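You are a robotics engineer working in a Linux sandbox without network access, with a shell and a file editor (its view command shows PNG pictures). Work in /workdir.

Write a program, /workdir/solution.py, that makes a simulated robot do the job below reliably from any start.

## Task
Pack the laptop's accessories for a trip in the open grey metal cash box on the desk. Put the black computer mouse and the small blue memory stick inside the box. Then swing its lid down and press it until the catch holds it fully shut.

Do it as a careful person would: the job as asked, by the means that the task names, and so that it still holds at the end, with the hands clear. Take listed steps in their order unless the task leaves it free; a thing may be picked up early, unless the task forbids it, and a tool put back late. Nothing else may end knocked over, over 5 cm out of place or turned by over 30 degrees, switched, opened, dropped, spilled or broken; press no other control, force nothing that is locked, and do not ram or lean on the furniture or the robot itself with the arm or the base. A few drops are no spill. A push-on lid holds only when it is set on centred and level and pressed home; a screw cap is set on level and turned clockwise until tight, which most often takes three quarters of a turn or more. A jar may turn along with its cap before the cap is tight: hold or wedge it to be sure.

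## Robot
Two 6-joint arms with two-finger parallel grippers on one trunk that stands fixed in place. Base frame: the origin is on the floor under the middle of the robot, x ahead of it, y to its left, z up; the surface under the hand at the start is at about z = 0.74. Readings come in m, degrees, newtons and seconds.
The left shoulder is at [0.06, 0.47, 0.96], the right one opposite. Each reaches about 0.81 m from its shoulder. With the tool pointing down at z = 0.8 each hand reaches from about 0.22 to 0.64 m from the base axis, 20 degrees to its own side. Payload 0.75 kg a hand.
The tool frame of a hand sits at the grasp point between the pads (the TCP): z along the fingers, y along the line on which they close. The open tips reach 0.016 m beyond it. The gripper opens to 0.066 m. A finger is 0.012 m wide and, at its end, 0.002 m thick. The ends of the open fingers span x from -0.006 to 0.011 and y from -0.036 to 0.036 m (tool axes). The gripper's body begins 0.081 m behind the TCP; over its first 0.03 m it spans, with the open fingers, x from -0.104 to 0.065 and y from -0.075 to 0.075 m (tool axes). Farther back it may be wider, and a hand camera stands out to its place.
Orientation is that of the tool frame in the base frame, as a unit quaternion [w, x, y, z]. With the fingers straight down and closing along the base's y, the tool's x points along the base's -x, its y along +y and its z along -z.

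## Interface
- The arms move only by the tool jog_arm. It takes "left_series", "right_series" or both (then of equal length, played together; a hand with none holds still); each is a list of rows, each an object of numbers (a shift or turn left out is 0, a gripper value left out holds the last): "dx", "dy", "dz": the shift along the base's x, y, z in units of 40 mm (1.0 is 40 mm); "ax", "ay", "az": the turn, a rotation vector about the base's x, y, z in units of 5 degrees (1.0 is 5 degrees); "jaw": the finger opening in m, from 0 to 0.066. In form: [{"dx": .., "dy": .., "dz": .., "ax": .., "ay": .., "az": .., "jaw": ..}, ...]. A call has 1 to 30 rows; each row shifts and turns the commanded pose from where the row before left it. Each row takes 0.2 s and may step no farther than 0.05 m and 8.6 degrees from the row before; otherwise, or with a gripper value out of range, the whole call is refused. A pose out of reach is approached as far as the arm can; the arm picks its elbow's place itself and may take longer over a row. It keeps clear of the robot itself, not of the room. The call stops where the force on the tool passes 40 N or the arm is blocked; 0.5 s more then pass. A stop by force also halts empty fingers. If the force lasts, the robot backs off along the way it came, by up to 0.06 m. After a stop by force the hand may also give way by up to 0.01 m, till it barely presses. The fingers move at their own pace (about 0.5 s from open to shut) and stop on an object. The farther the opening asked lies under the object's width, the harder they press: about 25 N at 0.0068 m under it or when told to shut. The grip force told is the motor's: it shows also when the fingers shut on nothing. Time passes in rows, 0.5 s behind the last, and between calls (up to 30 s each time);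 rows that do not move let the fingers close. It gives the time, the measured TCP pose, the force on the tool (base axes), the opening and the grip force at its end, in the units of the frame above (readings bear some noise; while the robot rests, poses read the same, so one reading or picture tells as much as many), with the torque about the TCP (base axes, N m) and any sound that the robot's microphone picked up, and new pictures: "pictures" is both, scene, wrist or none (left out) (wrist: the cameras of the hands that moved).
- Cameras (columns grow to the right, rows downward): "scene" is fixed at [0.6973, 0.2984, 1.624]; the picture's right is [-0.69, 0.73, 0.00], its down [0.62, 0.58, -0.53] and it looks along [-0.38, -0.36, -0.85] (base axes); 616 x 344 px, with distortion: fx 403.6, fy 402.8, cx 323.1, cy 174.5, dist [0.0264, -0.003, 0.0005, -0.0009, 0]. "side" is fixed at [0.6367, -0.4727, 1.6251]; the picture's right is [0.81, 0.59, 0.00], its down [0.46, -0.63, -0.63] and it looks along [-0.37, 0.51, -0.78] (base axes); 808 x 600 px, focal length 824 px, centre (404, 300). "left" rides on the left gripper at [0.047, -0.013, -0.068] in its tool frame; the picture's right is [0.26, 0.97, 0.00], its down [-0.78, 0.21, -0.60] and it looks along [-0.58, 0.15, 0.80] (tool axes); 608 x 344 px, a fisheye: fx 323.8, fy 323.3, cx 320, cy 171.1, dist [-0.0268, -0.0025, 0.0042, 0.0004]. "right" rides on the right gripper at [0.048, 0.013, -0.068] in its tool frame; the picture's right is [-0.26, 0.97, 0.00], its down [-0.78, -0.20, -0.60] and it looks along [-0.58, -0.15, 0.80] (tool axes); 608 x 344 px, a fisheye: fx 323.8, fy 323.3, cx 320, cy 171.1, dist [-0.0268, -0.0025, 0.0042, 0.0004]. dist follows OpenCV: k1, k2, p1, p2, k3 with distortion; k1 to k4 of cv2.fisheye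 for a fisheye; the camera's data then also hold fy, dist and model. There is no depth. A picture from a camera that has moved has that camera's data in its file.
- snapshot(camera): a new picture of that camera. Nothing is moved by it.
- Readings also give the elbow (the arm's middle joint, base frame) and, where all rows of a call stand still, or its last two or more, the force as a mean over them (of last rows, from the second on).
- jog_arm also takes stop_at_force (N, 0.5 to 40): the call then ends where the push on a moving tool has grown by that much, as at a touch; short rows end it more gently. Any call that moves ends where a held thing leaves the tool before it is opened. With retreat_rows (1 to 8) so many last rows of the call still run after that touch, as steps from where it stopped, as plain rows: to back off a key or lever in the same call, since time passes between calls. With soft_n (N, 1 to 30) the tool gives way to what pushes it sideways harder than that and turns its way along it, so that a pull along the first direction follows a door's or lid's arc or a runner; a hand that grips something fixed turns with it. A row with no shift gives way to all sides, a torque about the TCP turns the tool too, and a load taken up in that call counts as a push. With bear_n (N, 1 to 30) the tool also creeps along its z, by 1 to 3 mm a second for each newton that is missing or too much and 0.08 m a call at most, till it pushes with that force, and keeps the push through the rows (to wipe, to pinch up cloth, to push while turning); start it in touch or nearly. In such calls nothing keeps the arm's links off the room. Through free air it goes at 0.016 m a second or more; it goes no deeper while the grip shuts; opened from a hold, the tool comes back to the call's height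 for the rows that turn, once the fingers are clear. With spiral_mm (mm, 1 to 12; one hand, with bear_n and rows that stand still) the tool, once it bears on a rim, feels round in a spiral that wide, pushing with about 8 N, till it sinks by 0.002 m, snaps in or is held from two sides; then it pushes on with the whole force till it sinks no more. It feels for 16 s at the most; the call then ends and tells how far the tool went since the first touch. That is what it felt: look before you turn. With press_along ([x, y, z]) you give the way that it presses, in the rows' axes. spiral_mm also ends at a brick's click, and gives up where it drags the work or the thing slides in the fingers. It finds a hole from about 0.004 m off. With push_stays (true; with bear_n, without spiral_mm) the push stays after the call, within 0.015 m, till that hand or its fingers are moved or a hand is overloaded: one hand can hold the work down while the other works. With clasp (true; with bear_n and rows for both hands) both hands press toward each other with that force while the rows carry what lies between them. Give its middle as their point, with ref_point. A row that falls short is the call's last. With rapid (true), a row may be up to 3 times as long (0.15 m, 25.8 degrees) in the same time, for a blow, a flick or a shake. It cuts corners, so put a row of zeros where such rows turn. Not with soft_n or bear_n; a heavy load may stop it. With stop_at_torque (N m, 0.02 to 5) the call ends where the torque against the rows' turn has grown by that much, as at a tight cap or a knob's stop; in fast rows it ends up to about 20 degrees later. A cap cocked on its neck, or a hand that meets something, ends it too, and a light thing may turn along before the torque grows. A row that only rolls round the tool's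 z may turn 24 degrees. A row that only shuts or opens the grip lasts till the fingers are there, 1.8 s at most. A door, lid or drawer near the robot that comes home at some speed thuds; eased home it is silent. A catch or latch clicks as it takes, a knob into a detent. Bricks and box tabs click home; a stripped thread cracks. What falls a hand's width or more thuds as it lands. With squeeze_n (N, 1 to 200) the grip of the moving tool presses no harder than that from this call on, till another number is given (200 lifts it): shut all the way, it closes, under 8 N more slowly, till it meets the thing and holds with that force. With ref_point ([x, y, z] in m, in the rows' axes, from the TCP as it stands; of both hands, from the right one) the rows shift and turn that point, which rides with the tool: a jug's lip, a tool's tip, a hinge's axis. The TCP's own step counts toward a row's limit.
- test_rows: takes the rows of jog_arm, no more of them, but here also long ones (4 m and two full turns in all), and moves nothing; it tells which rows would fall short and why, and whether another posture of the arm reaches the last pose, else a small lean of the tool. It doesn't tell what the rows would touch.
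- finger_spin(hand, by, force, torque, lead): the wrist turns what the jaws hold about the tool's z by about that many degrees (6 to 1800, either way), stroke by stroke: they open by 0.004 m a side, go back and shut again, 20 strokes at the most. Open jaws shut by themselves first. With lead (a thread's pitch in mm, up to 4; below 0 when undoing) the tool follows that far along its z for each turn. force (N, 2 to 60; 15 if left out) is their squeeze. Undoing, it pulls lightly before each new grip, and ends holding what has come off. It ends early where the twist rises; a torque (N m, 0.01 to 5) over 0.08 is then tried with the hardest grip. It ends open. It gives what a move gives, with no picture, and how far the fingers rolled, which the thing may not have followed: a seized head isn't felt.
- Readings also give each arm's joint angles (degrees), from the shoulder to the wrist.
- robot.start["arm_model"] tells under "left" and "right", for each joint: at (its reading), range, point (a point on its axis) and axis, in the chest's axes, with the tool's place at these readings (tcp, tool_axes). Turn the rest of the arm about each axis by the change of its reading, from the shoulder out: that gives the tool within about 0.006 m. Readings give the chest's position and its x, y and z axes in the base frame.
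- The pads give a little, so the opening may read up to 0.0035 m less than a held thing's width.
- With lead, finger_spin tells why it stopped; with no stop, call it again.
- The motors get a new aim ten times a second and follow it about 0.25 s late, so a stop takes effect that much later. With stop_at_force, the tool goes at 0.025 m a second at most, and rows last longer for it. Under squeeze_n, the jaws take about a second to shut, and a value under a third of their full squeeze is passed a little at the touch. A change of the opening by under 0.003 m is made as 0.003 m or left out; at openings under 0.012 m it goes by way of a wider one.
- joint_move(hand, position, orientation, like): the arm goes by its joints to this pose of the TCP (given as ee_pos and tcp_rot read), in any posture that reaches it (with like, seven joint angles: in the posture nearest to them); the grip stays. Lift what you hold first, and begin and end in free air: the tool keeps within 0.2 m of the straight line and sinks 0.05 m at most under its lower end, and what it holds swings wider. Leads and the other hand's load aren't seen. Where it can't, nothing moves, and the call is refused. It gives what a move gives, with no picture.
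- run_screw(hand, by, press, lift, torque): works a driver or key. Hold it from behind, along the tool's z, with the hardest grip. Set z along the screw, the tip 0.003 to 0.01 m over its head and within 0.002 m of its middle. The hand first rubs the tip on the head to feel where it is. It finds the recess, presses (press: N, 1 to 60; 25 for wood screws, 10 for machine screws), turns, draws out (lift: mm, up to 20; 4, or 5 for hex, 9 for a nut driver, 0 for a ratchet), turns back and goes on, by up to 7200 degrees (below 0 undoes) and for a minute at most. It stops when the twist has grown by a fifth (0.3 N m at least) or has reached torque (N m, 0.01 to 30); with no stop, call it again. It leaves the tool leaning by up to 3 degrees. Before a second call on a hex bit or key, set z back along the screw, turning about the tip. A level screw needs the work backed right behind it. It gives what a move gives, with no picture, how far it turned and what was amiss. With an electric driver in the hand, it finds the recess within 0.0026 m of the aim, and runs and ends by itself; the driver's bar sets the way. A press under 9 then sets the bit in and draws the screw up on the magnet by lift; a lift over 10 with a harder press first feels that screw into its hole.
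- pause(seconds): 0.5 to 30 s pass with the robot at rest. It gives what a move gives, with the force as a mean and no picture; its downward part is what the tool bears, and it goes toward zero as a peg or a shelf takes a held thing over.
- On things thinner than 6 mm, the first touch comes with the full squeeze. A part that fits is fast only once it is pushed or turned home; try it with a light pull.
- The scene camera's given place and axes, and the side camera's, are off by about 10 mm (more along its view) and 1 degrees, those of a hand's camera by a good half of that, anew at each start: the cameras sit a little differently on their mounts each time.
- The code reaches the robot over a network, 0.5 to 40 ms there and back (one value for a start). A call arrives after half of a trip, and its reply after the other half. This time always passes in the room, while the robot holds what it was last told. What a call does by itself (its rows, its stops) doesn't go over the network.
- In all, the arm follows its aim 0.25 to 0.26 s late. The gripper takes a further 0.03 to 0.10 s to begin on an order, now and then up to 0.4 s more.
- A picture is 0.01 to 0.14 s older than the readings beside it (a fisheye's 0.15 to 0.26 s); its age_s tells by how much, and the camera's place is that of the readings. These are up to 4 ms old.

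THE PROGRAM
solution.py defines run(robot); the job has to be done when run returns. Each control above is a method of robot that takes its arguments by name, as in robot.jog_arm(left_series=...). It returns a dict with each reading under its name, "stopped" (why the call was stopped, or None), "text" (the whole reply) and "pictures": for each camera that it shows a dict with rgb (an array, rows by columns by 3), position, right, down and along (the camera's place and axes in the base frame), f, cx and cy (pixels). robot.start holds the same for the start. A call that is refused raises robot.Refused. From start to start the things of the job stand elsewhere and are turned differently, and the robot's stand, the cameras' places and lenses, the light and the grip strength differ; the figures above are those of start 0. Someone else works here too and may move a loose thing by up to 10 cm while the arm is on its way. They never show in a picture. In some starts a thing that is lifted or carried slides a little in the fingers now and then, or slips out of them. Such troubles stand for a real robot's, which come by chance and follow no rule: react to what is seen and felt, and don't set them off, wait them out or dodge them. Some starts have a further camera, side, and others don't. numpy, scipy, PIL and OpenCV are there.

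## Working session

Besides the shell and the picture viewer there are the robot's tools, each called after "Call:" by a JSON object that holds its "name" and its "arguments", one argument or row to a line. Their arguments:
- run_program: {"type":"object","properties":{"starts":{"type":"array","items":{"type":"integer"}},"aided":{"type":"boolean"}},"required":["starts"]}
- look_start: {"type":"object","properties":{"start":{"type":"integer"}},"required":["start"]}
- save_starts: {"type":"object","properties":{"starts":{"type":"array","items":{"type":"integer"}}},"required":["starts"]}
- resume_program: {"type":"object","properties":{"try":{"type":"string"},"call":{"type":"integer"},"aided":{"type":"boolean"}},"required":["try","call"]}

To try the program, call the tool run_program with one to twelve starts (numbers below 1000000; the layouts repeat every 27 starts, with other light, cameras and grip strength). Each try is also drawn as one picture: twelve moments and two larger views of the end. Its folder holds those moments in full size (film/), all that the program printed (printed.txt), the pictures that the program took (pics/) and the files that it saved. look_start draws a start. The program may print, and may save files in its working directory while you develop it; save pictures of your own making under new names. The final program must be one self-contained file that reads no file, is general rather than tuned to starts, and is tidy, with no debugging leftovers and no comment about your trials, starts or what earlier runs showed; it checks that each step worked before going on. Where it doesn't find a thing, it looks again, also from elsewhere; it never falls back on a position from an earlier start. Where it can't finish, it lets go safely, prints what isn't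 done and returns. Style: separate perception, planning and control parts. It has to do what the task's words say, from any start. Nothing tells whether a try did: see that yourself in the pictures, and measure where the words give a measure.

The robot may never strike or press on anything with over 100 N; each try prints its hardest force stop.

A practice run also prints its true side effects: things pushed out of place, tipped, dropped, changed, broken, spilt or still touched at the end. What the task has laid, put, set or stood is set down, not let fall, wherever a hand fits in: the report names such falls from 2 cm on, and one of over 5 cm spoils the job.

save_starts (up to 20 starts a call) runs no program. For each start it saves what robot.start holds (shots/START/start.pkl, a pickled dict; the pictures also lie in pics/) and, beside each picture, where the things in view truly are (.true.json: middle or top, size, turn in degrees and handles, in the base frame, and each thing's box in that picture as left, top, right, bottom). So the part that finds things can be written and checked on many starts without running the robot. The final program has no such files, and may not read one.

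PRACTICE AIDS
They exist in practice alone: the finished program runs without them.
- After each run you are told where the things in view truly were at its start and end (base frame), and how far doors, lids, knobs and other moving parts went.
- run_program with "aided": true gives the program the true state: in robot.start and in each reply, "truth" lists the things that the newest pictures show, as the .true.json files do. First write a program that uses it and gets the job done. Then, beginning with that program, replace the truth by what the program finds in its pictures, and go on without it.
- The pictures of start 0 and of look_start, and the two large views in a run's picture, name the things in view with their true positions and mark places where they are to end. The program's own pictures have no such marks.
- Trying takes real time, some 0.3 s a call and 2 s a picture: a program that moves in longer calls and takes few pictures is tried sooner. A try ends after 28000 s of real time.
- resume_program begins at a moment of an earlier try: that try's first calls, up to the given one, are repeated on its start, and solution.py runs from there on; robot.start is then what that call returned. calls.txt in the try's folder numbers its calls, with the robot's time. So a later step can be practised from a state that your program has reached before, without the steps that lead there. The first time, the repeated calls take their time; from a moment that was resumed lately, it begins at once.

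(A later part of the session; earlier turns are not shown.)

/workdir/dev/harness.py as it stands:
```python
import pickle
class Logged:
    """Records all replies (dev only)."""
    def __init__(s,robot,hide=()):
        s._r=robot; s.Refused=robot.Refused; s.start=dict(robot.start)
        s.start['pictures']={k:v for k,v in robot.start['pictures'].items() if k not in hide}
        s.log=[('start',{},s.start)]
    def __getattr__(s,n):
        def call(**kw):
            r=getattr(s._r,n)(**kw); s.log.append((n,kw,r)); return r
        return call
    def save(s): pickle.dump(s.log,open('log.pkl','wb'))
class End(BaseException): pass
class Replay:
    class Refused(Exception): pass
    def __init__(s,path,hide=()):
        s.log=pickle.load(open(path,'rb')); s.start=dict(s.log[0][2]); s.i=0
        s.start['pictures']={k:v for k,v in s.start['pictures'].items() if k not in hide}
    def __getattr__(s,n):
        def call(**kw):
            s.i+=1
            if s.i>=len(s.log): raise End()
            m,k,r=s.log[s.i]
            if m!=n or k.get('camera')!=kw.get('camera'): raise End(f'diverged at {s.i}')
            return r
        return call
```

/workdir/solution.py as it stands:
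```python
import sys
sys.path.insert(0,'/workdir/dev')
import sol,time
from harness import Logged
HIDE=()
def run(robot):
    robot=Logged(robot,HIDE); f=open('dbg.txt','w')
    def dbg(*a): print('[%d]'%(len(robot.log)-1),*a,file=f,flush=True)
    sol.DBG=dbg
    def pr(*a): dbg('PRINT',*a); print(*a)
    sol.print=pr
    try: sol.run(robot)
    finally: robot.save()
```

Call:
{"name": "run_program", "arguments": {
  "starts": [1007,1006,1034,1061]
}}

```text
start 1007: the program ran to its end; ended at 467 s after 368 calls; force stops 0; side effects: none; picture: runs/029_start1007/film.png
truly, at the start (base frame, m): computer mouse middle [0.534, 0.136, 0.757], turned -5.0 degrees; cash box top [0.42, -0.107, 0.744], turned 77.0 degrees; memory stick middle [0.272, 0.21, 0.744], turned -130.0 degrees; cash box lid middle [0.293, -0.078, 0.874], turned to 105.0 degrees (shut 0.0, open 105.0); cash box middle [0.42, -0.107, 0.766], turned 77.0 degrees; laptop enter key middle [0.457, 0.242, 0.757], slid to -0.0 (shut 0.0, open 0.001); laptop period key middle [0.434, 0.288, 0.757], slid to -0.0 (shut 0.0, open 0.001); laptop semicolon key middle [0.457, 0.277, 0.757], slid to -0.0 (shut 0.0, open 0.001); laptop comma key middle [0.434, 0.311, 0.757], slid to -0.0 (shut 0.0, open 0.001); laptop delete key middle [0.502, 0.238, 0.757], slid to -0.0 (shut 0.0, open 0.001); laptop l key middle [0.457, 0.299, 0.757], slid to -0.0 (shut 0.0, open 0.001); laptop p key middle [0.479, 0.277, 0.757], slid to -0.0 (shut 0.0, open 0.001); laptop m key middle [0.434, 0.333, 0.757], slid to -0.0 (shut 0.0, open 0.001); laptop power button middle [0.532, 0.22, 0.757], slid to -0.0 (shut 0.0, open 0.001); laptop o key middle [0.479, 0.299, 0.757], slid to -0.0 (shut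 0.0, open 0.001); laptop k key middle [0.457, 0.322, 0.757], slid to -0.0 (shut 0.0, open 0.001)
truly, at the end (base frame, m): computer mouse middle [0.443, -0.062, 0.761], turned -76.0 degrees; memory stick middle [0.379, -0.161, 0.748], turned 46.0 degrees; cash box lid middle [0.422, -0.107, 0.816], turned to -0.0 degrees (shut 0.0, open 105.0); document envelope middle [0.544, 0.771, 0.962], turned -89.0 degrees; stuffed envelope middle [0.555, 0.776, 0.967], turned -93.0 degrees; agenda middle [0.552, 0.767, 0.947], turned -89.0 degrees; magazine middle [0.554, 0.772, 0.955], turned -89.0 degrees; report middle [0.553, 0.773, 0.937], turned -88.0 degrees; document envelope middle [0.541, 0.774, 0.895], turned -91.0 degrees; stuffed envelope middle [0.544, 0.785, 0.901], turned -87.0 degrees; tied cable hank middle [0.486, -0.726, 0.778], turned -29.0 degrees; report middle [0.554, 0.784, 0.885], turned -88.0 degrees; time book middle [0.553, 0.773, 0.875], turned -88.0 degrees; laptop shift key middle [0.434, 0.495, 0.757], slid to -0.0 (shut 0.0, open 0.001); tied cable hank middle [0.42, -0.835, 0.763], turned -30.0 degrees; tied cable hank middle [0.484, -0.722, 0.758], turned -34.0 degrees
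truly, parts that move: cash box lid turns from 0 (shut) to 105 (open) degrees: 105 at the start, -0 to 105 on the way, -0 at the end; laptop enter key slides from 0 (shut) to 1 (open) mm: -0 at the start, -0 to -0 on the way, -0 at the end; laptop period key slides from 0 (shut) to 1 (open) mm: -0 at the start, -0 to -0 on the way, -0 at the end; laptop semicolon key slides from 0 (shut) to 1 (open) mm: -0 at the start, -0 to -0 on the way, -0 at the end; laptop comma key slides from 0 (shut) to 1 (open) mm: -0 at the start, -0 to -0 on the way, -0 at the end; laptop delete key slides from 0 (shut) to 1 (open) mm: -0 at the start, -0 to -0 on the way, -0 at the end; laptop l key slides from 0 (shut) to 1 (open) mm: -0 at the start, -0 to -0 on the way, -0 at the end; laptop p key slides from 0 (shut) to 1 (open) mm: -0 at the start, -0 to -0 on the way, -0 at the end
Trying again: the computer mouse is not where it was expected.
Trying again: the left arm stopped in row 5 (left hand): the held thing left the tool.
Done: the mouse and the memory stick are in the box and its lid is shut.

start 1006: the program ran to its end; ended at 475 s after 346 calls; force stops 5, the hardest at 40 N; side effects: none; picture: runs/029_start1006/film.png
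truly, at the start (base frame, m): computer mouse middle [0.57, 0.154, 0.757], turned 130.0 degrees; cash box top [0.429, -0.119, 0.744], turned -179.0 degrees; memory stick middle [0.312, 0.138, 0.744], turned 13.0 degrees; cash box lid middle [0.431, -0.249, 0.874], turned to 105.0 degrees (shut 0.0, open 105.0); cash box middle [0.429, -0.119, 0.766], turned -179.0 degrees; laptop enter key middle [0.507, 0.292, 0.757], slid to -0.0 (shut 0.0, open 0.001)
truly, at the end (base frame, m): computer mouse middle [0.382, -0.119, 0.761], turned -120.0 degrees; cash box top [0.429, -0.119, 0.744], turned -179.0 degrees; memory stick middle [0.47, -0.137, 0.748], turned 120.0 degrees; cash box lid middle [0.429, -0.116, 0.816], turned to -0.0 degrees (shut 0.0, open 105.0)
truly, parts that move: cash box lid turns from 0 (shut) to 105 (open) degrees: 105 at the start, -0 to 105 on the way, -0 at the end; laptop enter key slides from 0 (shut) to 1 (open) mm: -0 at the start, -0 to -0 on the way, -0 at the end; laptop delete key slides from 0 (shut) to 1 (open) mm: -0 at the start, -0 to -0 on the way, -0 at the end; laptop power button slides from 0 (shut) to 1 (open) mm: -0 at the start, -0 to -0 on the way, -0 at the end; laptop semicolon key slides from 0 (shut) to 1 (open) mm: -0 at the start, -0 to -0 on the way, -0 at the end; laptop period key slides from 0 (shut) to 1 (open) mm: -0 at the start, -0 to -0 on the way, -0 at the end; laptop p key slides from 0 (shut) to 1 (open) mm: -0 at the start, -0 to -0 on the way, -0 at the end; laptop zero key slides from 0 (shut) to 1 (open) mm: -0 at the start, -0 to -0 on the way, -0 at the end
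Trying again: there is no clear way for the right arm.
Done: the mouse and the memory stick are in the box and its lid is shut.

start 1034: the program ran to its end; ended at 316 s after 225 calls; force stops 0; side effects: none; picture: runs/029_start1034/film.png
truly, at the start (base frame, m): computer mouse middle [0.534, 0.136, 0.757], turned -5.0 degrees; cash box top [0.42, -0.107, 0.744], turned 77.0 degrees; memory stick middle [0.272, 0.21, 0.744], turned -130.0 degrees; cash box lid middle [0.293, -0.078, 0.874], turned to 105.0 degrees (shut 0.0, open 105.0); cash box middle [0.42, -0.107, 0.766], turned 77.0 degrees; laptop enter key middle [0.457, 0.242, 0.757], slid to -0.0 (shut 0.0, open 0.001); laptop period key middle [0.434, 0.288, 0.757], slid to -0.0 (shut 0.0, open 0.001); laptop semicolon key middle [0.457, 0.277, 0.757], slid to -0.0 (shut 0.0, open 0.001); laptop delete key middle [0.502, 0.238, 0.757], slid to -0.0 (shut 0.0, open 0.001); laptop comma key middle [0.434, 0.311, 0.757], slid to -0.0 (shut 0.0, open 0.001); laptop p key middle [0.479, 0.277, 0.757], slid to -0.0 (shut 0.0, open 0.001); laptop l key middle [0.457, 0.299, 0.757], slid to -0.0 (shut 0.0, open 0.001); laptop power button middle [0.532, 0.22, 0.757], slid to -0.0 (shut 0.0, open 0.001)
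truly, at the end (base frame, m): computer mouse middle [0.431, -0.058, 0.761], turned -72.0 degrees; memory stick middle [0.425, -0.19, 0.748], turned 116.0 degrees; cash box lid middle [0.422, -0.107, 0.816], turned to -0.0 degrees (shut 0.0, open 105.0); tied cable hank middle [0.486, -0.726, 0.778], turned -29.0 degrees; time book middle [0.553, 0.773, 0.875], turned -88.0 degrees; tied cable hank middle [0.42, -0.835, 0.763], turned -30.0 degrees; tied cable hank middle [0.484, -0.722, 0.758], turned -34.0 degrees
truly, parts that move: cash box lid turns from 0 (shut) to 105 (open) degrees: 105 at the start, -0 to 105 on the way, -0 at the end; laptop enter key slides from 0 (shut) to 1 (open) mm: -0 at the start, -0 to -0 on the way, -0 at the end; laptop period key slides from 0 (shut) to 1 (open) mm: -0 at the start, -0 to -0 on the way, -0 at the end; laptop semicolon key slides from 0 (shut) to 1 (open) mm: -0 at the start, -0 to -0 on the way, -0 at the end; laptop delete key slides from 0 (shut) to 1 (open) mm: -0 at the start, -0 to -0 on the way, -0 at the end; laptop comma key slides from 0 (shut) to 1 (open) mm: -0 at the start, -0 to -0 on the way, -0 at the end; laptop p key slides from 0 (shut) to 1 (open) mm: -0 at the start, -0 to -0 on the way, -0 at the end; laptop l key slides from 0 (shut) to 1 (open) mm: -0 at the start, -0 to -0 on the way, -0 at the end
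Trying again: the computer mouse is not where it was expected.
Done: the mouse and the memory stick are in the box and its lid is shut.

start 1061: the program ran to its end; ended at 320 s after 209 calls; force stops 0; side effects: none; picture: runs/029_start1061/film.png
truly, at the start (base frame, m): computer mouse middle [0.534, 0.136, 0.757], turned -5.0 degrees; cash box top [0.42, -0.107, 0.744], turned 77.0 degrees; memory stick middle [0.272, 0.21, 0.744], turned -130.0 degrees; cash box lid middle [0.293, -0.078, 0.874], turned to 105.0 degrees (shut 0.0, open 105.0); cash box middle [0.42, -0.107, 0.766], turned 77.0 degrees; laptop enter key middle [0.457, 0.242, 0.757], slid to -0.0 (shut 0.0, open 0.001); laptop period key middle [0.434, 0.288, 0.757], slid to -0.0 (shut 0.0, open 0.001); laptop semicolon key middle [0.457, 0.277, 0.757], slid to -0.0 (shut 0.0, open 0.001); laptop delete key middle [0.502, 0.238, 0.757], slid to -0.0 (shut 0.0, open 0.001); laptop comma key middle [0.434, 0.311, 0.757], slid to -0.0 (shut 0.0, open 0.001); laptop p key middle [0.479, 0.277, 0.757], slid to -0.0 (shut 0.0, open 0.001); laptop l key middle [0.457, 0.299, 0.757], slid to -0.0 (shut 0.0, open 0.001); laptop power button middle [0.532, 0.22, 0.757], slid to -0.0 (shut 0.0, open 0.001); laptop zero key middle [0.502, 0.277, 0.757], slid to -0.0 (shut 0.0, open 0.001); laptop o key middle [0.479, 0.299, 0.757], slid to -0.0 (shut 0.0, open 0.001); laptop m key middle [0.434, 0.333, 0.757], slid to -0.0 (shut 0.0, open 0.001)
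truly, at the end (base frame, m): computer mouse middle [0.439, -0.062, 0.761], turned -75.0 degrees; memory stick middle [0.423, -0.164, 0.748], turned -66.0 degrees; cash box lid middle [0.422, -0.107, 0.816], turned to -0.0 degrees (shut 0.0, open 105.0); document envelope middle [0.544, 0.771, 0.962], turned -89.0 degrees; stuffed envelope middle [0.555, 0.776, 0.967], turned -93.0 degrees; agenda middle [0.552, 0.767, 0.947], turned -89.0 degrees; magazine middle [0.554, 0.772, 0.955], turned -89.0 degrees; report middle [0.553, 0.773, 0.937], turned -88.0 degrees; document envelope middle [0.541, 0.774, 0.895], turned -91.0 degrees; stuffed envelope middle [0.544, 0.785, 0.901], turned -87.0 degrees; tied cable hank middle [0.486, -0.726, 0.778], turned -29.0 degrees; report middle [0.554, 0.784, 0.885], turned -88.0 degrees; time book middle [0.553, 0.773, 0.875], turned -88.0 degrees; laptop shift key middle [0.434, 0.495, 0.757], slid to -0.0 (shut 0.0, open 0.001); tied cable hank middle [0.42, -0.835, 0.763], turned -30.0 degrees; tied cable hank middle [0.484, -0.722, 0.758], turned -34.0 degrees
truly, parts that move: cash box lid turns from 0 (shut) to 105 (open) degrees: 105 at the start, -0 to 105 on the way, -0 at the end; laptop enter key slides from 0 (shut) to 1 (open) mm: -0 at the start, -0 to -0 on the way, -0 at the end; laptop period key slides from 0 (shut) to 1 (open) mm: -0 at the start, -0 to -0 on the way, -0 at the end; laptop semicolon key slides from 0 (shut) to 1 (open) mm: -0 at the start, -0 to -0 on the way, -0 at the end; laptop delete key slides from 0 (shut) to 1 (open) mm: -0 at the start, -0 to -0 on the way, -0 at the end; laptop comma key slides from 0 (shut) to 1 (open) mm: -0 at the start, -0 to -0 on the way, -0 at the end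; laptop p key slides from 0 (shut) to 1 (open) mm: -0 at the start, -0 to -0 on the way, -0 at the end; laptop l key slides from 0 (shut) to 1 (open) mm: -0 at the start, -0 to -0 on the way, -0 at the end
Done: the mouse and the memory stick are in the box and its lid is shut.
```

```bash
cd /workdir; ls; ls runs | tail -20; md5sum solution.py dev/final_v2.py; wc -l dev/parts/*.py
```

```text
dev
pics
runs
shots
solution.py
start0
027_start231
027_start234
027_start235
027_start239
028_start1000
028_start1001
028_start1002
028_start1003
028_start1004
028_start1005
028_start1006
028_start1007
028_start1008
028_start1009
028_start1010
028_start1011
029_start1006
029_start1007
029_start1034
029_start1061
ad43c47fc45afd2c290b94340a82da3a  solution.py
63346a1ec186f89aaa3c4cd2d4482b72  dev/final_v2.py
   20 dev/parts/00_head.py
  249 dev/parts/10_geom.py
  171 dev/parts/15_models.py
  203 dev/parts/20_views.py
  127 dev/parts/22_shapes.py
  109 dev/parts/24_things.py
   84 dev/parts/30_desk.py
  341 dev/parts/40_plan.py
  221 dev/parts/50_control.py
  464 dev/parts/60_job.py
 1989 total
```

```bash
cd /workdir; cp dev/final_v2.py solution.py; cat dev/parts/60_job.py
```

```text
# =============================================================================
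# The job
# =============================================================================

class Job:
    """Looks the desk over, packs both things and shuts the lid, checking each step."""
    # Places that a hand looks at to see the whole desk.
    SURVEY = (("left", (0.42, -0.1)), ("left", (0.3, 0.12)), ("left", (0.58, 0.08)), ("left", (0.5, 0.33)),
              ("right", (0.42, -0.22)), ("right", (0.58, -0.1)), ("right", (0.35, -0.05)))

    def __init__(self, robot):
        self.rig, self.desk = Rig(robot), Desk()
        self.models = {name: arm.model for name, arm in self.rig.arms.items()}
        self.viewpoints = []
        self.load = None  # the arm, the thing and its move, while a thing is held

    # --- moving about --------------------------------------------------------

    def room(self, arm):
        """The arm's room with what it holds and with the other arm in it."""
        _, thing, move = self.load if self.load and self.load[0] is arm else (None, None, None)
        spheres = loaded_spheres(thing, move.lean) if thing else hand_spheres(arm.opening)
        other = self.rig.other(arm)
        blocks = [self.desk.obstacles(without=thing)]
        if not self.is_parked(other):
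            centres, radii = arm_spheres(other.model, other.joints, hand_spheres(other.opening))
            blocks.append(Blocks(centres, np.tile(np.eye(3), (len(radii), 1, 1)), 0 * centres, radii + 0.01))
        return Room(arm.model, spheres, Blocks.joined(blocks))

    @staticmethod
    def is_parked(arm):
        return np.abs(arm.joints - parked(arm.model)).max() < 8 * DEG

    def travel(self, arm, joints):
        """Takes the arm, with what it holds, to these joint angles by a clear path."""
        loaded = bool(self.load) and self.load[0] is arm
        for _ in range(4):
            path = plan_path(self.room(arm), arm.joints, joints, self.desk.risk_of_fall if loaded else None)
            if path is not None and (arm.follow(path, pace=0.7 if loaded else 1.0, sag=0.015 if loaded else 0.008)
                                     or np.abs(arm.joints - joints).max() < 6 * DEG):
                return
            self.withdraw(arm)
        raise Trouble(f"there is no clear way for the {arm.name} arm")

    def park(self, arm):
        if not self.is_parked(arm):
            self.travel(arm, parked(arm.model))

    def take_turn(self, hand):
        """The arm of that name, with the other one out of its way."""
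        arm = self.rig.arms[hand]
        self.park(self.rig.other(arm))
        return arm

    def open_hand(self, arm, opening):
        if abs(arm.opening - opening) > 0.004:
            arm.grip(opening)

    # --- looking -------------------------------------------------------------

    def look_at(self, hand, place, distance=0.43, afresh=False):
        """A shot of a place on the desk by a hand camera, as a list; empty if the hand can't get to see it."""
        arm = self.take_turn(hand)
        self.open_hand(arm, FULL_OPEN)
        target = np.r_[place[:2], DESK_Z + 0.02]
        joints = plan_look(self.room(arm), arm.eye, arm.joints, target, distance, self.viewpoints if afresh else ())
        if joints is None:
            return []
        self.travel(arm, joints)
        self.viewpoints.append(arm.eye.camera(arm.pose).position)
        shot = self.rig.shot(hand)
        arm.eye.learn(shot.rgb)
        return [shot]

    def look_around(self, afresh):
        shots = [shot for hand, place in self.SURVEY for shot in self.look_at(hand, place, afresh=afresh)]
        self.park(self.rig.arms["right"])
        return shots + self.rig.fixed_shots()

    def views(self, shots, known=None):
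        return [self.rig.view(shot, known) for shot in shots]

    def sight(self, thing, shots, zone=DESK_ZONE):
        return sight_thing(thing, self.views(shots), self.desk.hiding(), zone, thing in self.desk.touched)

    def nearer_hand(self, place):
        return min(HANDS, key=lambda hand: np.linalg.norm(self.models[hand].shoulder[:2] - place[:2]))

    def survey(self):
        """Finds the box, gauges the cameras on it and finds everything else."""
        desk, shots = self.desk, []
        for arm in self.rig.arms.values():
            arm.eye.learn(self.rig.robot.start["pictures"][arm.name]["rgb"])
        for afresh in (False, True):
            shots += self.look_around(afresh)
            if desk.box is None:
                self.gauge_on_box(shots)
            if desk.box is None:
                continue
            for shape in BYSTANDERS:
                if shape not in desk.bystanders:
                    known = Blocks.joined([OPEN_BOX.bulk.at(desk.box)] + desk.standing())
                    spot = find_bystander(shape, self.views(shots, known), DESK_ZONE, known)
                    if spot is not None:
                        desk.bystanders[shape] = spot
            if len(desk.bystanders) == len(BYSTANDERS):
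                break
        if desk.box is None:
            raise Trouble("the cash box was not found")
        desk.explored = True
        for thing in (MOUSE, STICK):
            self.note(thing, agreed_state(self.sight(thing, shots), witnesses=2))
        DBG("survey", desk.box.round(3), {k.name: v.round(3) for k, v in (desk.bystanders | desk.things).items()},
            [(a.eye.support, (a.model.tilt / DEG).round(1)) for a in self.rig.arms.values()])

    def gauge_on_box(self, shots):
        views = self.views(shots)
        spot = find_box(OPEN_BOX, views, DESK_ZONE)
        found = None if spot is None else fit_box(OPEN_BOX, views, spot)
        if found:
            self.rig.correct(*found)
            self.desk.box = found[1].spot

    def note(self, thing, state):
        """Takes down where a thing lies; returns whether there was anything to take down."""
        if state is None:
            return False
        inside = self.desk.depth_in_box(state) > 0
        self.desk.things[thing] = np.r_[state[:3], BOX_FLOOR if inside else 0.0]
        if not inside:
            self.desk.stood_on.append(state[:2])
        return True

    def search(self, thing):
        """Looks for a thing near its last place, in the box and then all over, until two viewpoints agree on it."""
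        last = self.desk.things.pop(thing, None)
        looks = [(self.nearer_hand(place), place) for place in (last, self.desk.box) if place is not None]
        sightings = []
        for count, (hand, place) in enumerate(looks + 2 * list(self.SURVEY)):
            shots = self.look_at(hand, place, afresh=count > len(self.SURVEY))
            news = self.sight(thing, shots + (self.rig.fixed_shots() if count < 2 else []))
            sightings += news
            hint = agreed_state(news, witnesses=1)
            if hint is not None and agreed_state(sightings, witnesses=2) is None:
                sightings += self.sight(thing, self.look_at(self.nearer_hand(hint), hint, distance=0.3, afresh=True))
            DBG("  search", count, [(one.state[:2].round(3), round(one.support, 2)) for one in sightings])
            if self.note(thing, agreed_state(sightings, witnesses=2)):
                return
        raise Trouble(f"the {thing.name} was not found")

    def look_closely(self, arm, thing, expected):
        """Sights the thing from near by with the hand's camera and takes its state down; None if it isn't seen."""
        view, hiding, touched = self.rig.view(self.rig.shot(arm.name)), self.desk.hiding(), thing in self.desk.touched
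        expected = np.r_[expected[:3], self.desk.things[thing][3]]
        sighting = fit_thing(thing, view, hiding, expected, 0.4 * thing.half[1], touched, least_shown=0.55)
        if sighting.support < 0.7:
            state = agreed_state(sight_thing(thing, [view], hiding, zone_around(expected, 0.14), touched), witnesses=1)
            if state is not None:
                state[2:] = expected[2] + wrap(state[2] - expected[2], np.pi), expected[3]
                sighting = fit_thing(thing, view, hiding, state, 0.2 * thing.half[1], touched)
        DBG("  close %s support %.2f rise %.0f %s" % (((sighting.state - expected) * [1e3, 1e3, 1 / DEG, 1e3]).round(1), sighting.support, sighting.rise * 1e3, "" if sighting.is_upright else "TIPPED"))
        if sighting.support < 0.55:
            return None
        self.note(thing, sighting.state)
        return sighting

    def box_has_moved(self, shots):
        """Checks the box's spot on these shots, and follows it if it is no longer there."""
        desk, views = self.desk, self.views(shots)
        found = fit_box(desk.box_shape, views, desk.box)
        if not found or found[1].supports.max() < 0.5:
            spot = find_box(desk.box_shape, views, zone_around(desk.box, 0.14))
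            other = None if spot is None else fit_box(desk.box_shape, views, spot)
            if other and other[1].supports.max() > max(0.45, found[1].supports.max() + 0.1 if found else 0):
                found = other
        DBG("  box check", found and (((found[1].spot - desk.box) * [1e3, 1e3, 1 / DEG]).round(1), found[1].supports.round(2)))
        if not found or found[1].supports.max() < 0.45:
            return False
        spot = found[1].spot
        if np.abs(placed(OPEN_BOX.footprint, spot) - placed(OPEN_BOX.footprint, desk.box)).max() < 0.012:
            return False
        for thing, state in desk.things.items():
            if desk.is_packed(thing):
                state[:3] = *placed(unplaced(np.r_[state[:2], DESK_Z], desk.box)[None], spot)[0, :2], \
                    state[2] + spot[2] - desk.box[2]
        desk.box = spot
        return True

    # --- packing -------------------------------------------------------------

    def reach_round(self, thing, move):
        """Homes in on the thing by the hand's camera and lowers the open fingers round it to the ground.

        Returns the last sighting of the thing, or None if it lies elsewhere by now.
        """
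        arm, state = self.take_turn(move.hand), move.start
        goal = holding_pose(thing, move.lean, state)
        self.open_hand(arm, thing.opening)
        self.travel(arm, arm.model.joints(way_in(goal)[-1]))
        for back in (APPROACH, 0.05, 0.036):
            arm.settle(goal.shifted(-back * goal.R[:, 2]), tolerance=0.004)
            sighting = self.look_closely(arm, thing, state)
            if sighting is None:
                raise Trouble(f"the {thing.name} is not where it was expected")
            state = sighting.state
            if np.linalg.norm(state[:2] - move.start[:2]) > 0.02 or abs(wrap(state[2] - move.start[2])) > 12 * DEG:
                return None
            goal = holding_pose(thing, move.lean, state)
        way = goal.R[:, 2]
        self.desk.touched.add(thing)
        arm.settle(goal.shifted(-back * way), tolerance=0.0015)
        short = arm.feel_for(goal, way)
        DBG("  touch short %.1f" % (short * 1e3))
        arm.ease_off(way)
        if short > 0.011:
            raise Trouble(f"the fingers did not get down beside the {thing.name}")
        return sighting

    def slide(self, thing, move):
        """Holds the thing lightly and slides it over the desk."""
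        arm, way = self.rig.arms[move.hand], move.end - move.start
        DBG(" slide", way.round(3))
        count = int(max(np.linalg.norm(way[:2]) / 0.008, abs(way[2]) / (4 * DEG))) + 2
        arm.back_off(arm.pose.R[:, 2])
        arm.grip(0.0, squeeze=7)
        arm.skim([holding_pose(thing, move.lean, state) for state in np.linspace(move.start, move.end, count)])
        self.let_go(arm, thing, move.end)

    def lift(self, thing, move, leniency):
        """Grips the thing and lifts it, at first only a little to see that it stays in the fingers."""
        arm = self.rig.arms[move.hand]
        arm.grip(0.0)
        arm.back_off(arm.pose.R[:, 2])
        gripped, ground = arm.opening, arm.pose
        DBG("  grip", arm.opening)
        if not arm.holds(thing) or gripped < thing.firm_grip - leniency:
            raise Trouble(f"the fingers got no firm grip on the {thing.name}")
        self.load = arm, thing, move
        for height in (0.014, LIFT):
            arm.settle(ground.shifted(height * upward(ground)), tolerance=0.008)
            DBG("  lift %.0f" % (arm.error(ground)[0][2] * -1e3), arm.opening)
            if not arm.holds(thing) or arm.opening < gripped - 0.0008 - leniency:
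                raise Trouble(f"the {thing.name} slipped")

    def carry_over(self, state):
        """Takes the held thing to above the state; returns the pose in which it will rest there."""
        arm, thing, move = self.load
        goal = holding_pose(thing, move.lean, state)
        self.travel(arm, arm.model.joints(way_up(goal)[-1]))
        arm.settle(way_up(goal)[-1], tolerance=0.003)
        if not arm.holds(thing):
            raise Trouble(f"the {thing.name} slipped out")
        return goal

    def lower(self, goal):
        """Lowers the held thing until it rests; returns how far above the goal that is."""
        arm, up = self.load[0], upward(goal)
        short = arm.feel_for(goal, -up)
        DBG("  rests short %.1f" % (short * 1e3), arm.opening)
        arm.back_off(-up)
        return short

    def let_go(self, arm, thing, state):
        arm.grip(min(thing.opening, 2 * thing.half[1] + 0.012))
        self.load = None
        self.note(thing, state)
        arm.shift(LIFT * upward(arm.pose))

    def deliver(self, shunned):
        """Puts the held thing at the end of its move, or at another place if that fails."""
        arm, thing, move = self.load
        for _ in range(4):
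            DBG(" to", move.end.round(3), "in box" if self.desk.depth_in_box(move.end) > 0 else "relay")
            goal = self.carry_over(move.end)
            if not self.box_has_moved(self.rig.fixed_shots()):
                short = self.lower(goal)
                if short < 0.02:
                    return self.let_go(arm, thing, move.end)
                print(f"Trying another place: the {thing.name} met something on its way down.")
                arm.shift((LIFT - short) * upward(goal))
                shunned.append(move.end)
            move = MovePlanner(self.models, self.desk, thing, shunned).with_best_end(move)
            if move is None:
                break
        raise Trouble(f"no place was found for the {thing.name}")

    def withdraw(self, arm):
        """Takes a hand that is low over the desk up and away from whatever it is at."""
        low = DESK_Z + 0.1 - arm.pose.p[2]
        if low > 0:
            arm.shift(low * upward(arm.pose))

    def put_back(self):
        """Sets the held thing down where it was taken from."""
        arm, thing, move = self.load
        goal = holding_pose(thing, move.lean, move.start)
        if np.linalg.norm(arm.error(goal)[0][:2]) > 0.025:
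            self.carry_over(move.start)
        for _ in range(4):
            if self.lower(goal) < 0.012:
                break
        self.let_go(arm, thing, move.start)

    def free_hands(self):
        """After a trouble: sets down what is still held, opens the fingers and lifts them clear."""
        if self.load:
            arm, thing, _ = self.load
            if arm.holds(thing):
                self.put_back()
            else:
                self.load = None
                self.desk.things[thing][:2] = arm.pose.p[:2]
        for arm in self.rig.arms.values():
            if arm.pose.p[2] < DESK_Z + 0.06:
                self.open_hand(arm, max(arm.opening + 0.012, STICK.opening) if arm.opening < 0.05 else FULL_OPEN)
            self.withdraw(arm)

    def make_move(self, thing, move, leniency, shunned):
        """Slides or carries the thing; returns whether it is known where it lies then."""
        sighting = self.reach_round(thing, move)
        if sighting is None:
            return True
        move = move._replace(start=sighting.state)
        if move.slides:
            self.slide(thing, move)
        else:
            self.lift(thing, move, leniency if sighting.is_upright else thing.half[1])
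            self.deliver(shunned)
        return self.look_closely(self.rig.arms[move.hand], thing, self.desk.things[thing]) is not None

    def pack(self, thing):
        """Moves the thing, once or more often, until it is seen to lie in the box."""
        tried, shunned, troubles, located = [], [], 0, thing in self.desk.things
        for _ in range(10):
            if not located:
                self.search(thing)
            if self.desk.is_packed(thing):
                return
            move = MovePlanner(self.models, self.desk, thing, shunned).best_move(tried)
            if move is None:
                raise Trouble(f"the {thing.name} lies where no hand can take it")
            DBG(thing.name, self.desk.things[thing].round(3), move.hand, (LEANS[move.lean] / DEG).round(), round(move.start[2] / DEG))
            tried.append(move)
            try:
                located = self.make_move(thing, move, 0.0008 * troubles, shunned)
            except Trouble as trouble:
                print(f"Trying again: {trouble}.")
                self.free_hands()
                troubles, located = troubles + 1, False
        if not located or not self.desk.is_packed(thing):
            raise Trouble(f"the {thing.name} could not be put into the box")

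    def check_contents(self):
        """Looks into the box, and takes down where both things lie."""
        shots = self.look_at(self.nearer_hand(self.desk.box), self.desk.box, distance=0.33)
        self.box_has_moved(shots + self.rig.fixed_shots())
        for thing in (MOUSE, STICK):
            state = agreed_state(self.sight(thing, shots, zone_around(self.desk.box, 0.15)), witnesses=1)
            DBG("  contents", thing.name, None if state is None else state.round(3))
            if not self.note(thing, state):
                self.search(thing)

    def fill_box(self):
        """Packs both things; one that can't be had at first is tried again after the other."""
        for _ in range(3):
            for thing in self.desk.unpacked():
                try:
                    self.pack(thing)
                except Trouble as trouble:
                    print(f"Left for later: {trouble}.")
                    self.free_hands()
            self.check_contents()
            if not self.desk.unpacked():
                return
        raise Trouble("packing failed again and again")

    # --- the lid -------------------------------------------------------------

    def reach_for_stroke(self, plan):
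        """Plans a stroke and takes a shut hand to its first pose, anew if the box has moved meanwhile."""
        for _ in range(3):
            stroke = plan(self.models, self.desk)
            if stroke is None:
                break
            arm, poses = self.take_turn(stroke[0]), stroke[1]
            DBG(plan.__name__, arm.name, poses[0].p.round(3), poses[0].R[:, 2].round(2))
            self.open_hand(arm, 0.0)
            self.travel(arm, arm.model.joints(poses[0]))
            if not self.box_has_moved(self.rig.fixed_shots()):
                arm.settle(poses[0], tolerance=0.004)
                return arm, poses
        raise Trouble("no hand can reach the lid")

    def lid_is_down(self, hand):
        views = self.views(self.look_at(hand, self.desk.box, distance=0.4) + self.rig.fixed_shots())
        fits = [fit_box(shape, views, self.desk.box) for shape in (SHUT_BOX, OPEN_BOX)]
        shut, still_open = (np.sum((found[1].supports - 0.3).clip(0) ** 2) if found else 0 for found in fits)
        DBG("  lid", [found and found[1].supports.round(2) for found in fits])
        return shut > max(still_open, 0.02)

    def swing_lid(self):
        arm, poses = self.reach_for_stroke(plan_swing)
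        arm.follow(np.array([arm.model.joints(pose) for pose in poses]), pace=0.4)
        arm.rest(1.0)
        DBG("  swung", arm.clicks, (arm.error(poses[-1])[0] * 1e3).round())
        return arm

    def press_lid(self, force):
        arm, (_, top, _) = self.reach_for_stroke(plan_press)
        arm.feel_for(top, -UP)
        arm.press_down(force)
        DBG("  pressed", arm.clicks, round((arm.pose.p[2] - top.p[2]) * 1e3, 1), arm.force)
        arm.back_off(-UP, 0.06)

    def clicks(self):
        return sum(arm.clicks for arm in self.rig.arms.values())

    def shut_lid(self):
        """Swings the lid down and presses it, until the catch has been heard and the lid is seen to be shut."""
        earlier = self.clicks()
        for _ in range(3):
            try:
                arm = self.swing_lid()
                if self.clicks() > earlier or self.lid_is_down(arm.name):
                    break
            except Trouble as trouble:
                print(f"Trying again: {trouble}.")
        else:
            raise Trouble("the lid did not come down")
        self.desk.box_shape = SHUT_BOX
        for force in (20, 26, 30):
            try:
                self.press_lid(force)
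            except Trouble as trouble:
                print(f"Trying again: {trouble}.")
                self.free_hands()
                continue
            if self.clicks() > earlier and self.lid_is_down(self.nearer_hand(self.desk.box)):
                return
        raise Trouble("the catch was not heard to hold the lid")

    def clear_away(self):
        self.free_hands()
        for arm in self.rig.arms.values():
            self.park(arm)


def run(robot):
    """Does the job as far as it can be done, and leaves the hands empty and clear."""
    job = Job(robot)
    try:
        job.survey()
        job.fill_box()
        job.shut_lid()
        print("Done: the mouse and the memory stick are in the box and its lid is shut.")
    except Trouble as trouble:
        undone = [f"the {thing.name} is not in the box" for thing in job.desk.unpacked()] + ["the lid is not latched"]
        print(f"Not done, since {trouble}: {'; '.join(undone)}.")
    try:
        job.clear_away()
    except Trouble as trouble:
        print(f"The hands could not be taken clear: {trouble}.")
```

```bash
cd /workdir; echo ---1006; cat runs/029_start1006/printed.txt; grep -v "feel left\|skim err" runs/029_start1006/dbg.txt | cut -c1-220 | head -80; echo ---1007; cat runs/029_start1007/printed.txt;  grep -v "feel left\|skim err" runs/029_start1007/dbg.txt | cut -c1-220 | head -70
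```

```text
---1006
Trying again: there is no clear way for the right arm.
Done: the mouse and the memory stick are in the box and its lid is shut.
[19] survey [ 0.429 -0.121  3.164] {'laptop': array([0.477, 0.413, 4.721]), 'mug': array([ 0.732,  0.185, -0.017]), 'phone stand': array([0.7  , 0.024, 4.725]), 'computer mouse': array([0.569, 0.153, 2.273, 0.   ]), 'mem
[19]   options 4.2
[19] computer mouse [0.569 0.153 2.273 0.   ] left [-8.  0.] 310
[23]   close [ 5.  -5.2  1.1  0. ] support 1.00 rise 1 
[26]   close [ 0.3 -1.1 -0.5  0. ] support 1.00 rise 4 
[28]   close [ 0.6  1.1 -0.3  0. ] support 1.00 rise 4 
[36]   touch short 3.0
[40]   grip 0.0587
[43]   lift 8 0.0587
[45]   lift 79 0.0587
[45]  to [0.395 0.055 3.84  0.   ] relay
[49]   box check (array([-1.3,  1.6, -0.1]), array([0.73, 0.69]))
[63]   rests short 3.8 0.0587
[67]   close [-0.6  8.   1.4  0. ] support 1.00 rise 7 
[67]   options 2.2
[67] computer mouse [0.394 0.063 3.865 0.   ] right [-16.   0.] 401
[73]   close [ 6.3 11.3 -1.   0. ] support 1.00 rise -1 
[75]   close [-2.  -2.   0.3  0. ] support 1.00 rise -3 
[78]   close [-0.9 -0.2  0.8  0. ] support 0.88 rise -2 
[86]   touch short -1.1
[91]   grip 0.0589
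[94]   lift 7 0.0589
[96]   lift 79 0.0587
[96]  to [ 3.840e-01 -1.080e-01  8.661e+00  4.000e-03] in box
[97]   ENDED EARLY clock: 158.4
[99]   ENDED EARLY clock: 161.0
[101]   ENDED EARLY clock: 163.7
[103]   ENDED EARLY clock: 166.4
[104] PRINT Trying again: there is no clear way for the right arm.
[124]   rests short -0.1 0.0587
[134]   search 0 [(array([0.394, 0.064]), np.float64(1.0)), (array([0.392, 0.07 ]), np.float64(1.0)), (array([0.392, 0.062]), np.float64(1.0))]
[134]   options 2.5
[134] computer mouse [0.392 0.066 0.632 0.   ] right [16.  0.] 216
[139]   close [ 0.8  2.4 -0.1  0. ] support 1.00 rise -3 
[142]   close [ 1.  -0.1 -0.   0. ] support 1.00 rise -1 
[144]   close [-0.6  0.5  0.2  0. ] support 1.00 rise -2 
[158]   touch short -1.5
[161]   grip 0.0589
[164]   lift 10 0.0589
[166]   ENDED EARLY clock: 248.7
[166]   lift 80 0.0589
[166]  to [ 3.840e-01 -1.200e-01  7.352e+00  4.000e-03] in box
[172]   box check (array([ 0.6, -2.2, -0.2]), array([0.69, 0.55]))
[186]   rests short -0.2 0.0589
[190]   close [ 1.2  1.4 -0.4  0. ] support 1.00 rise 4 
[190]   options 3.0
[190] memory stick [0.315 0.135 0.245 0.   ] left [0. 0.] 14
[198]   close [ 4.8 -1.3  0.5  0. ] support 1.00 rise -4 
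[202]   close [-1.7  1.8  0.2  0. ] support 1.00 rise -3 
[204]   close [-0.  -0.2 -0.1  0. ] support 1.00 rise -4 
[211]   touch short 1.4
[218]   grip 0.0168
[220]   lift 11 0.0168
[222]   lift 76 0.0168
[222]  to [0.345 0.03  4.887 0.   ] relay
[226]   box check (array([-0. , -0.1, -0. ]), array([0.73, 0.66]))
[237]   rests short 2.2 0.0168
[241]   close [ 2.  -2.9 -0.9  0. ] support 1.00 rise 0 
[241]   options 1.6
[241] memory stick [0.347 0.027 4.871 0.   ] right [8. 0.] 279
[248]   close [0.6 7.8 0.8 0. ] support 1.00 rise -11 
[251]   close [ 1.9  2.5 -0.   0. ] support 1.00 rise -7 
[253]   close [-0.6 -1.1  0.   0. ] support 1.00 rise -11 
[269]   touch short -2.1
[274]   grip 0.0168
[277]   lift 13 0.0168
[278]   lift 68 0.0168
[278]  to [ 4.74e-01 -1.30e-01  8.40e+00  4.00e-03] in box
[283]   box check (array([0.2, 0.4, 0. ]), array([0.69, 0.58]))
[299]   rests short -0.1 0.0168
[303]   close [-6.   0.5  0.6  0. ] support 1.00 rise 1 
[308]   box check (array([ 0.9,  0.8, -0. ]), array([0.6 , 0.72, 0.62]))
[308]   contents computer mouse [ 0.382 -0.118  1.07   0.   ]
[308]   contents memory stick [ 0.469 -0.13   2.097  0.   ]
[308] plan_swing right [ 0.433 -0.324  0.948] [ 0.    0.41 -0.91]
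[313]   box check (array([ 0.5, -1. ,  0.1]), array([0.69]))
[317]   swung 1 [  3.  -1. -11.]
[317] plan_press right [ 0.429 -0.064  0.881] [ 0.  0. -1.]
[320]   box check (array([ 0.1,  1. , -0.3]), array([0.73, 0.59]))
[339]   pressed 1 6.2 [ 0.2  1.4 22.7]
---1007
Trying again: the computer mouse is not where it was expected.
Trying again: the left arm stopped in row 5 (left hand): the held thing left the tool.
Done: the mouse and the memory stick are in the box and its lid is shut.
[19] survey [ 0.418 -0.104  1.341] {'laptop': array([0.436, 0.362, 4.7  ]), 'mug': array([0.685, 0.143, 0.009]), 'phone stand': array([ 0.652, -0.025,  4.711]), 'computer mouse': array([0.535, 0.14 , 3.04 , 0.   ]), 'mem
[19]   options 7.1
[19] computer mouse [0.535 0.14  3.04  0.   ] left [-16.  -9.] 354
[23]   close [-15.4  17.2  -3.6   0. ] support 0.21 rise 2 
[23] PRINT Trying again: the computer mouse is not where it was expected.
[27]   search 0 [(array([0.578, 0.084]), np.float64(1.0)), (array([0.584, 0.083]), np.float64(1.0)), (array([0.585, 0.085]), np.float64(0.95))]
[27]   options 3.3
[27] computer mouse [0.584 0.084 3.038 0.   ] left [32.  0.] 174
[31]   close [-7.6 -5.6 -0.5  0. ] support 1.00 rise -3 
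[34]   close [ 4.7 -1.4  0.3  0. ] support 1.00 rise 2 
[36]   close [-2.3  0.5  0.6  0. ] support 1.00 rise 2 
[44]   touch short 0.9
[48]   grip 0.0591
[52]   lift 12 0.0591
[53] PRINT Trying again: the left arm stopped in row 5 (left hand): the held thing left the tool.
[59]   search 0 [(array([0.574, 0.088]), np.float64(1.0)), (array([0.585, 0.082]), np.float64(0.97)), (array([0.586, 0.084]), np.float64(0.95))]
[59]   options 4.5
[59] computer mouse [0.584 0.083 2.882 0.   ] left [16.  0.] 165
[63]   close [-4.6 -4.   0.3  0. ] support 1.00 rise -1 
[66]   close [ 0.8 -3.7  0.2  0. ] support 1.00 rise 2 
[68]   close [-0.   1.1  0.4  0. ] support 1.00 rise 0 
[77]   touch short 1.1
[81]   grip 0.0591
[84]   lift 7 0.0591
[86]   lift 76 0.0591
[86]  to [ 0.442 -0.063  1.865  0.004] in box
[96]   box check (array([ 0.1, -0.6,  0.1]), array([0.77, 0.56]))
[110]   rests short 3.4 0.0588
[114]   close [-1.7  1.4 -2.9  0. ] support 1.00 rise 7 
[114]   options 8.3
[114] memory stick [0.268 0.211 0.912 0.   ] left [0. 0.] 232
[120]   close [-3.3 -6.  -2.5  0. ] support 1.00 rise -8 
[123]   close [-0.5  0.2 -0.5  0. ] support 1.00 rise -7 
[125]   close [0.7 0.1 0.3 0. ] support 1.00 rise -8 
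[133]   touch short 0.9
[139]   grip 0.0171
[140]   lift 13 0.0171
[142]   lift 74 0.0171
[142]  to [0.445 0.08  4.538 0.   ] relay
[149]   box check (array([ 0.5, -0.8, -0. ]), array([0.79, 0.59]))
[161]   rests short 3.1 0.0168
[165]   close [-3.9  1.5 -0.6  0. ] support 1.00 rise 2 
[165]   options 7.2
[165] memory stick [0.441 0.082 4.528 0.   ] left [16.  0.] 439
[170]   close [2.8 5.4 1.2 0. ] support 1.00 rise -2 
[173]   close [-1.2 -0.9  0.   0. ] support 1.00 rise -4 
[176]   close [ 0.5 -0.6 -0.1  0. ] support 1.00 rise 0 
[185]   touch short 0.6
[191]   grip 0.0171
[193]   lift 10 0.0171
[195]   lift 79 0.0168
[195]  to [0.445 0.08  1.396 0.   ] relay
[200]   box check (array([ 0.2, -1.1, -0.1]), array([0.79, 0.6 ]))
[211]   rests short 3.5 0.0171
[215]   close [-3.2  3.4 -0.4  0. ] support 1.00 rise 6 
[215]   options 8.1
[215] memory stick [0.442 0.083 1.389 0.   ] left [-8.  0.] 260
[220]   close [-1.9 -8.1 -0.4  0. ] support 1.00 rise -6 
[223]   close [ 0.   6.3 -0.1  0. ] support 1.00 rise -9 
[226]   close [ 1.  -1.3  0.1  0. ] support 0.96 rise -8 
[237]   touch short 0.9
[245]   grip 0.0168
[247]   lift 10 0.0171
[248]   lift 69 0.0168
[248]  to [0.445 0.08  4.538 0.   ] relay
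[255]   box check (array([ 0.4, -0.7, -0. ]), array([0.78, 0.57]))
[268]   rests short 1.0 0.0171
[272]   close [-0.9 -1.4 -0.9  0. ] support 1.00 rise -1 
[272]   options 7.1
[272] memory stick [0.444 0.079 4.523 0.   ] right [24.  0.] 259
```

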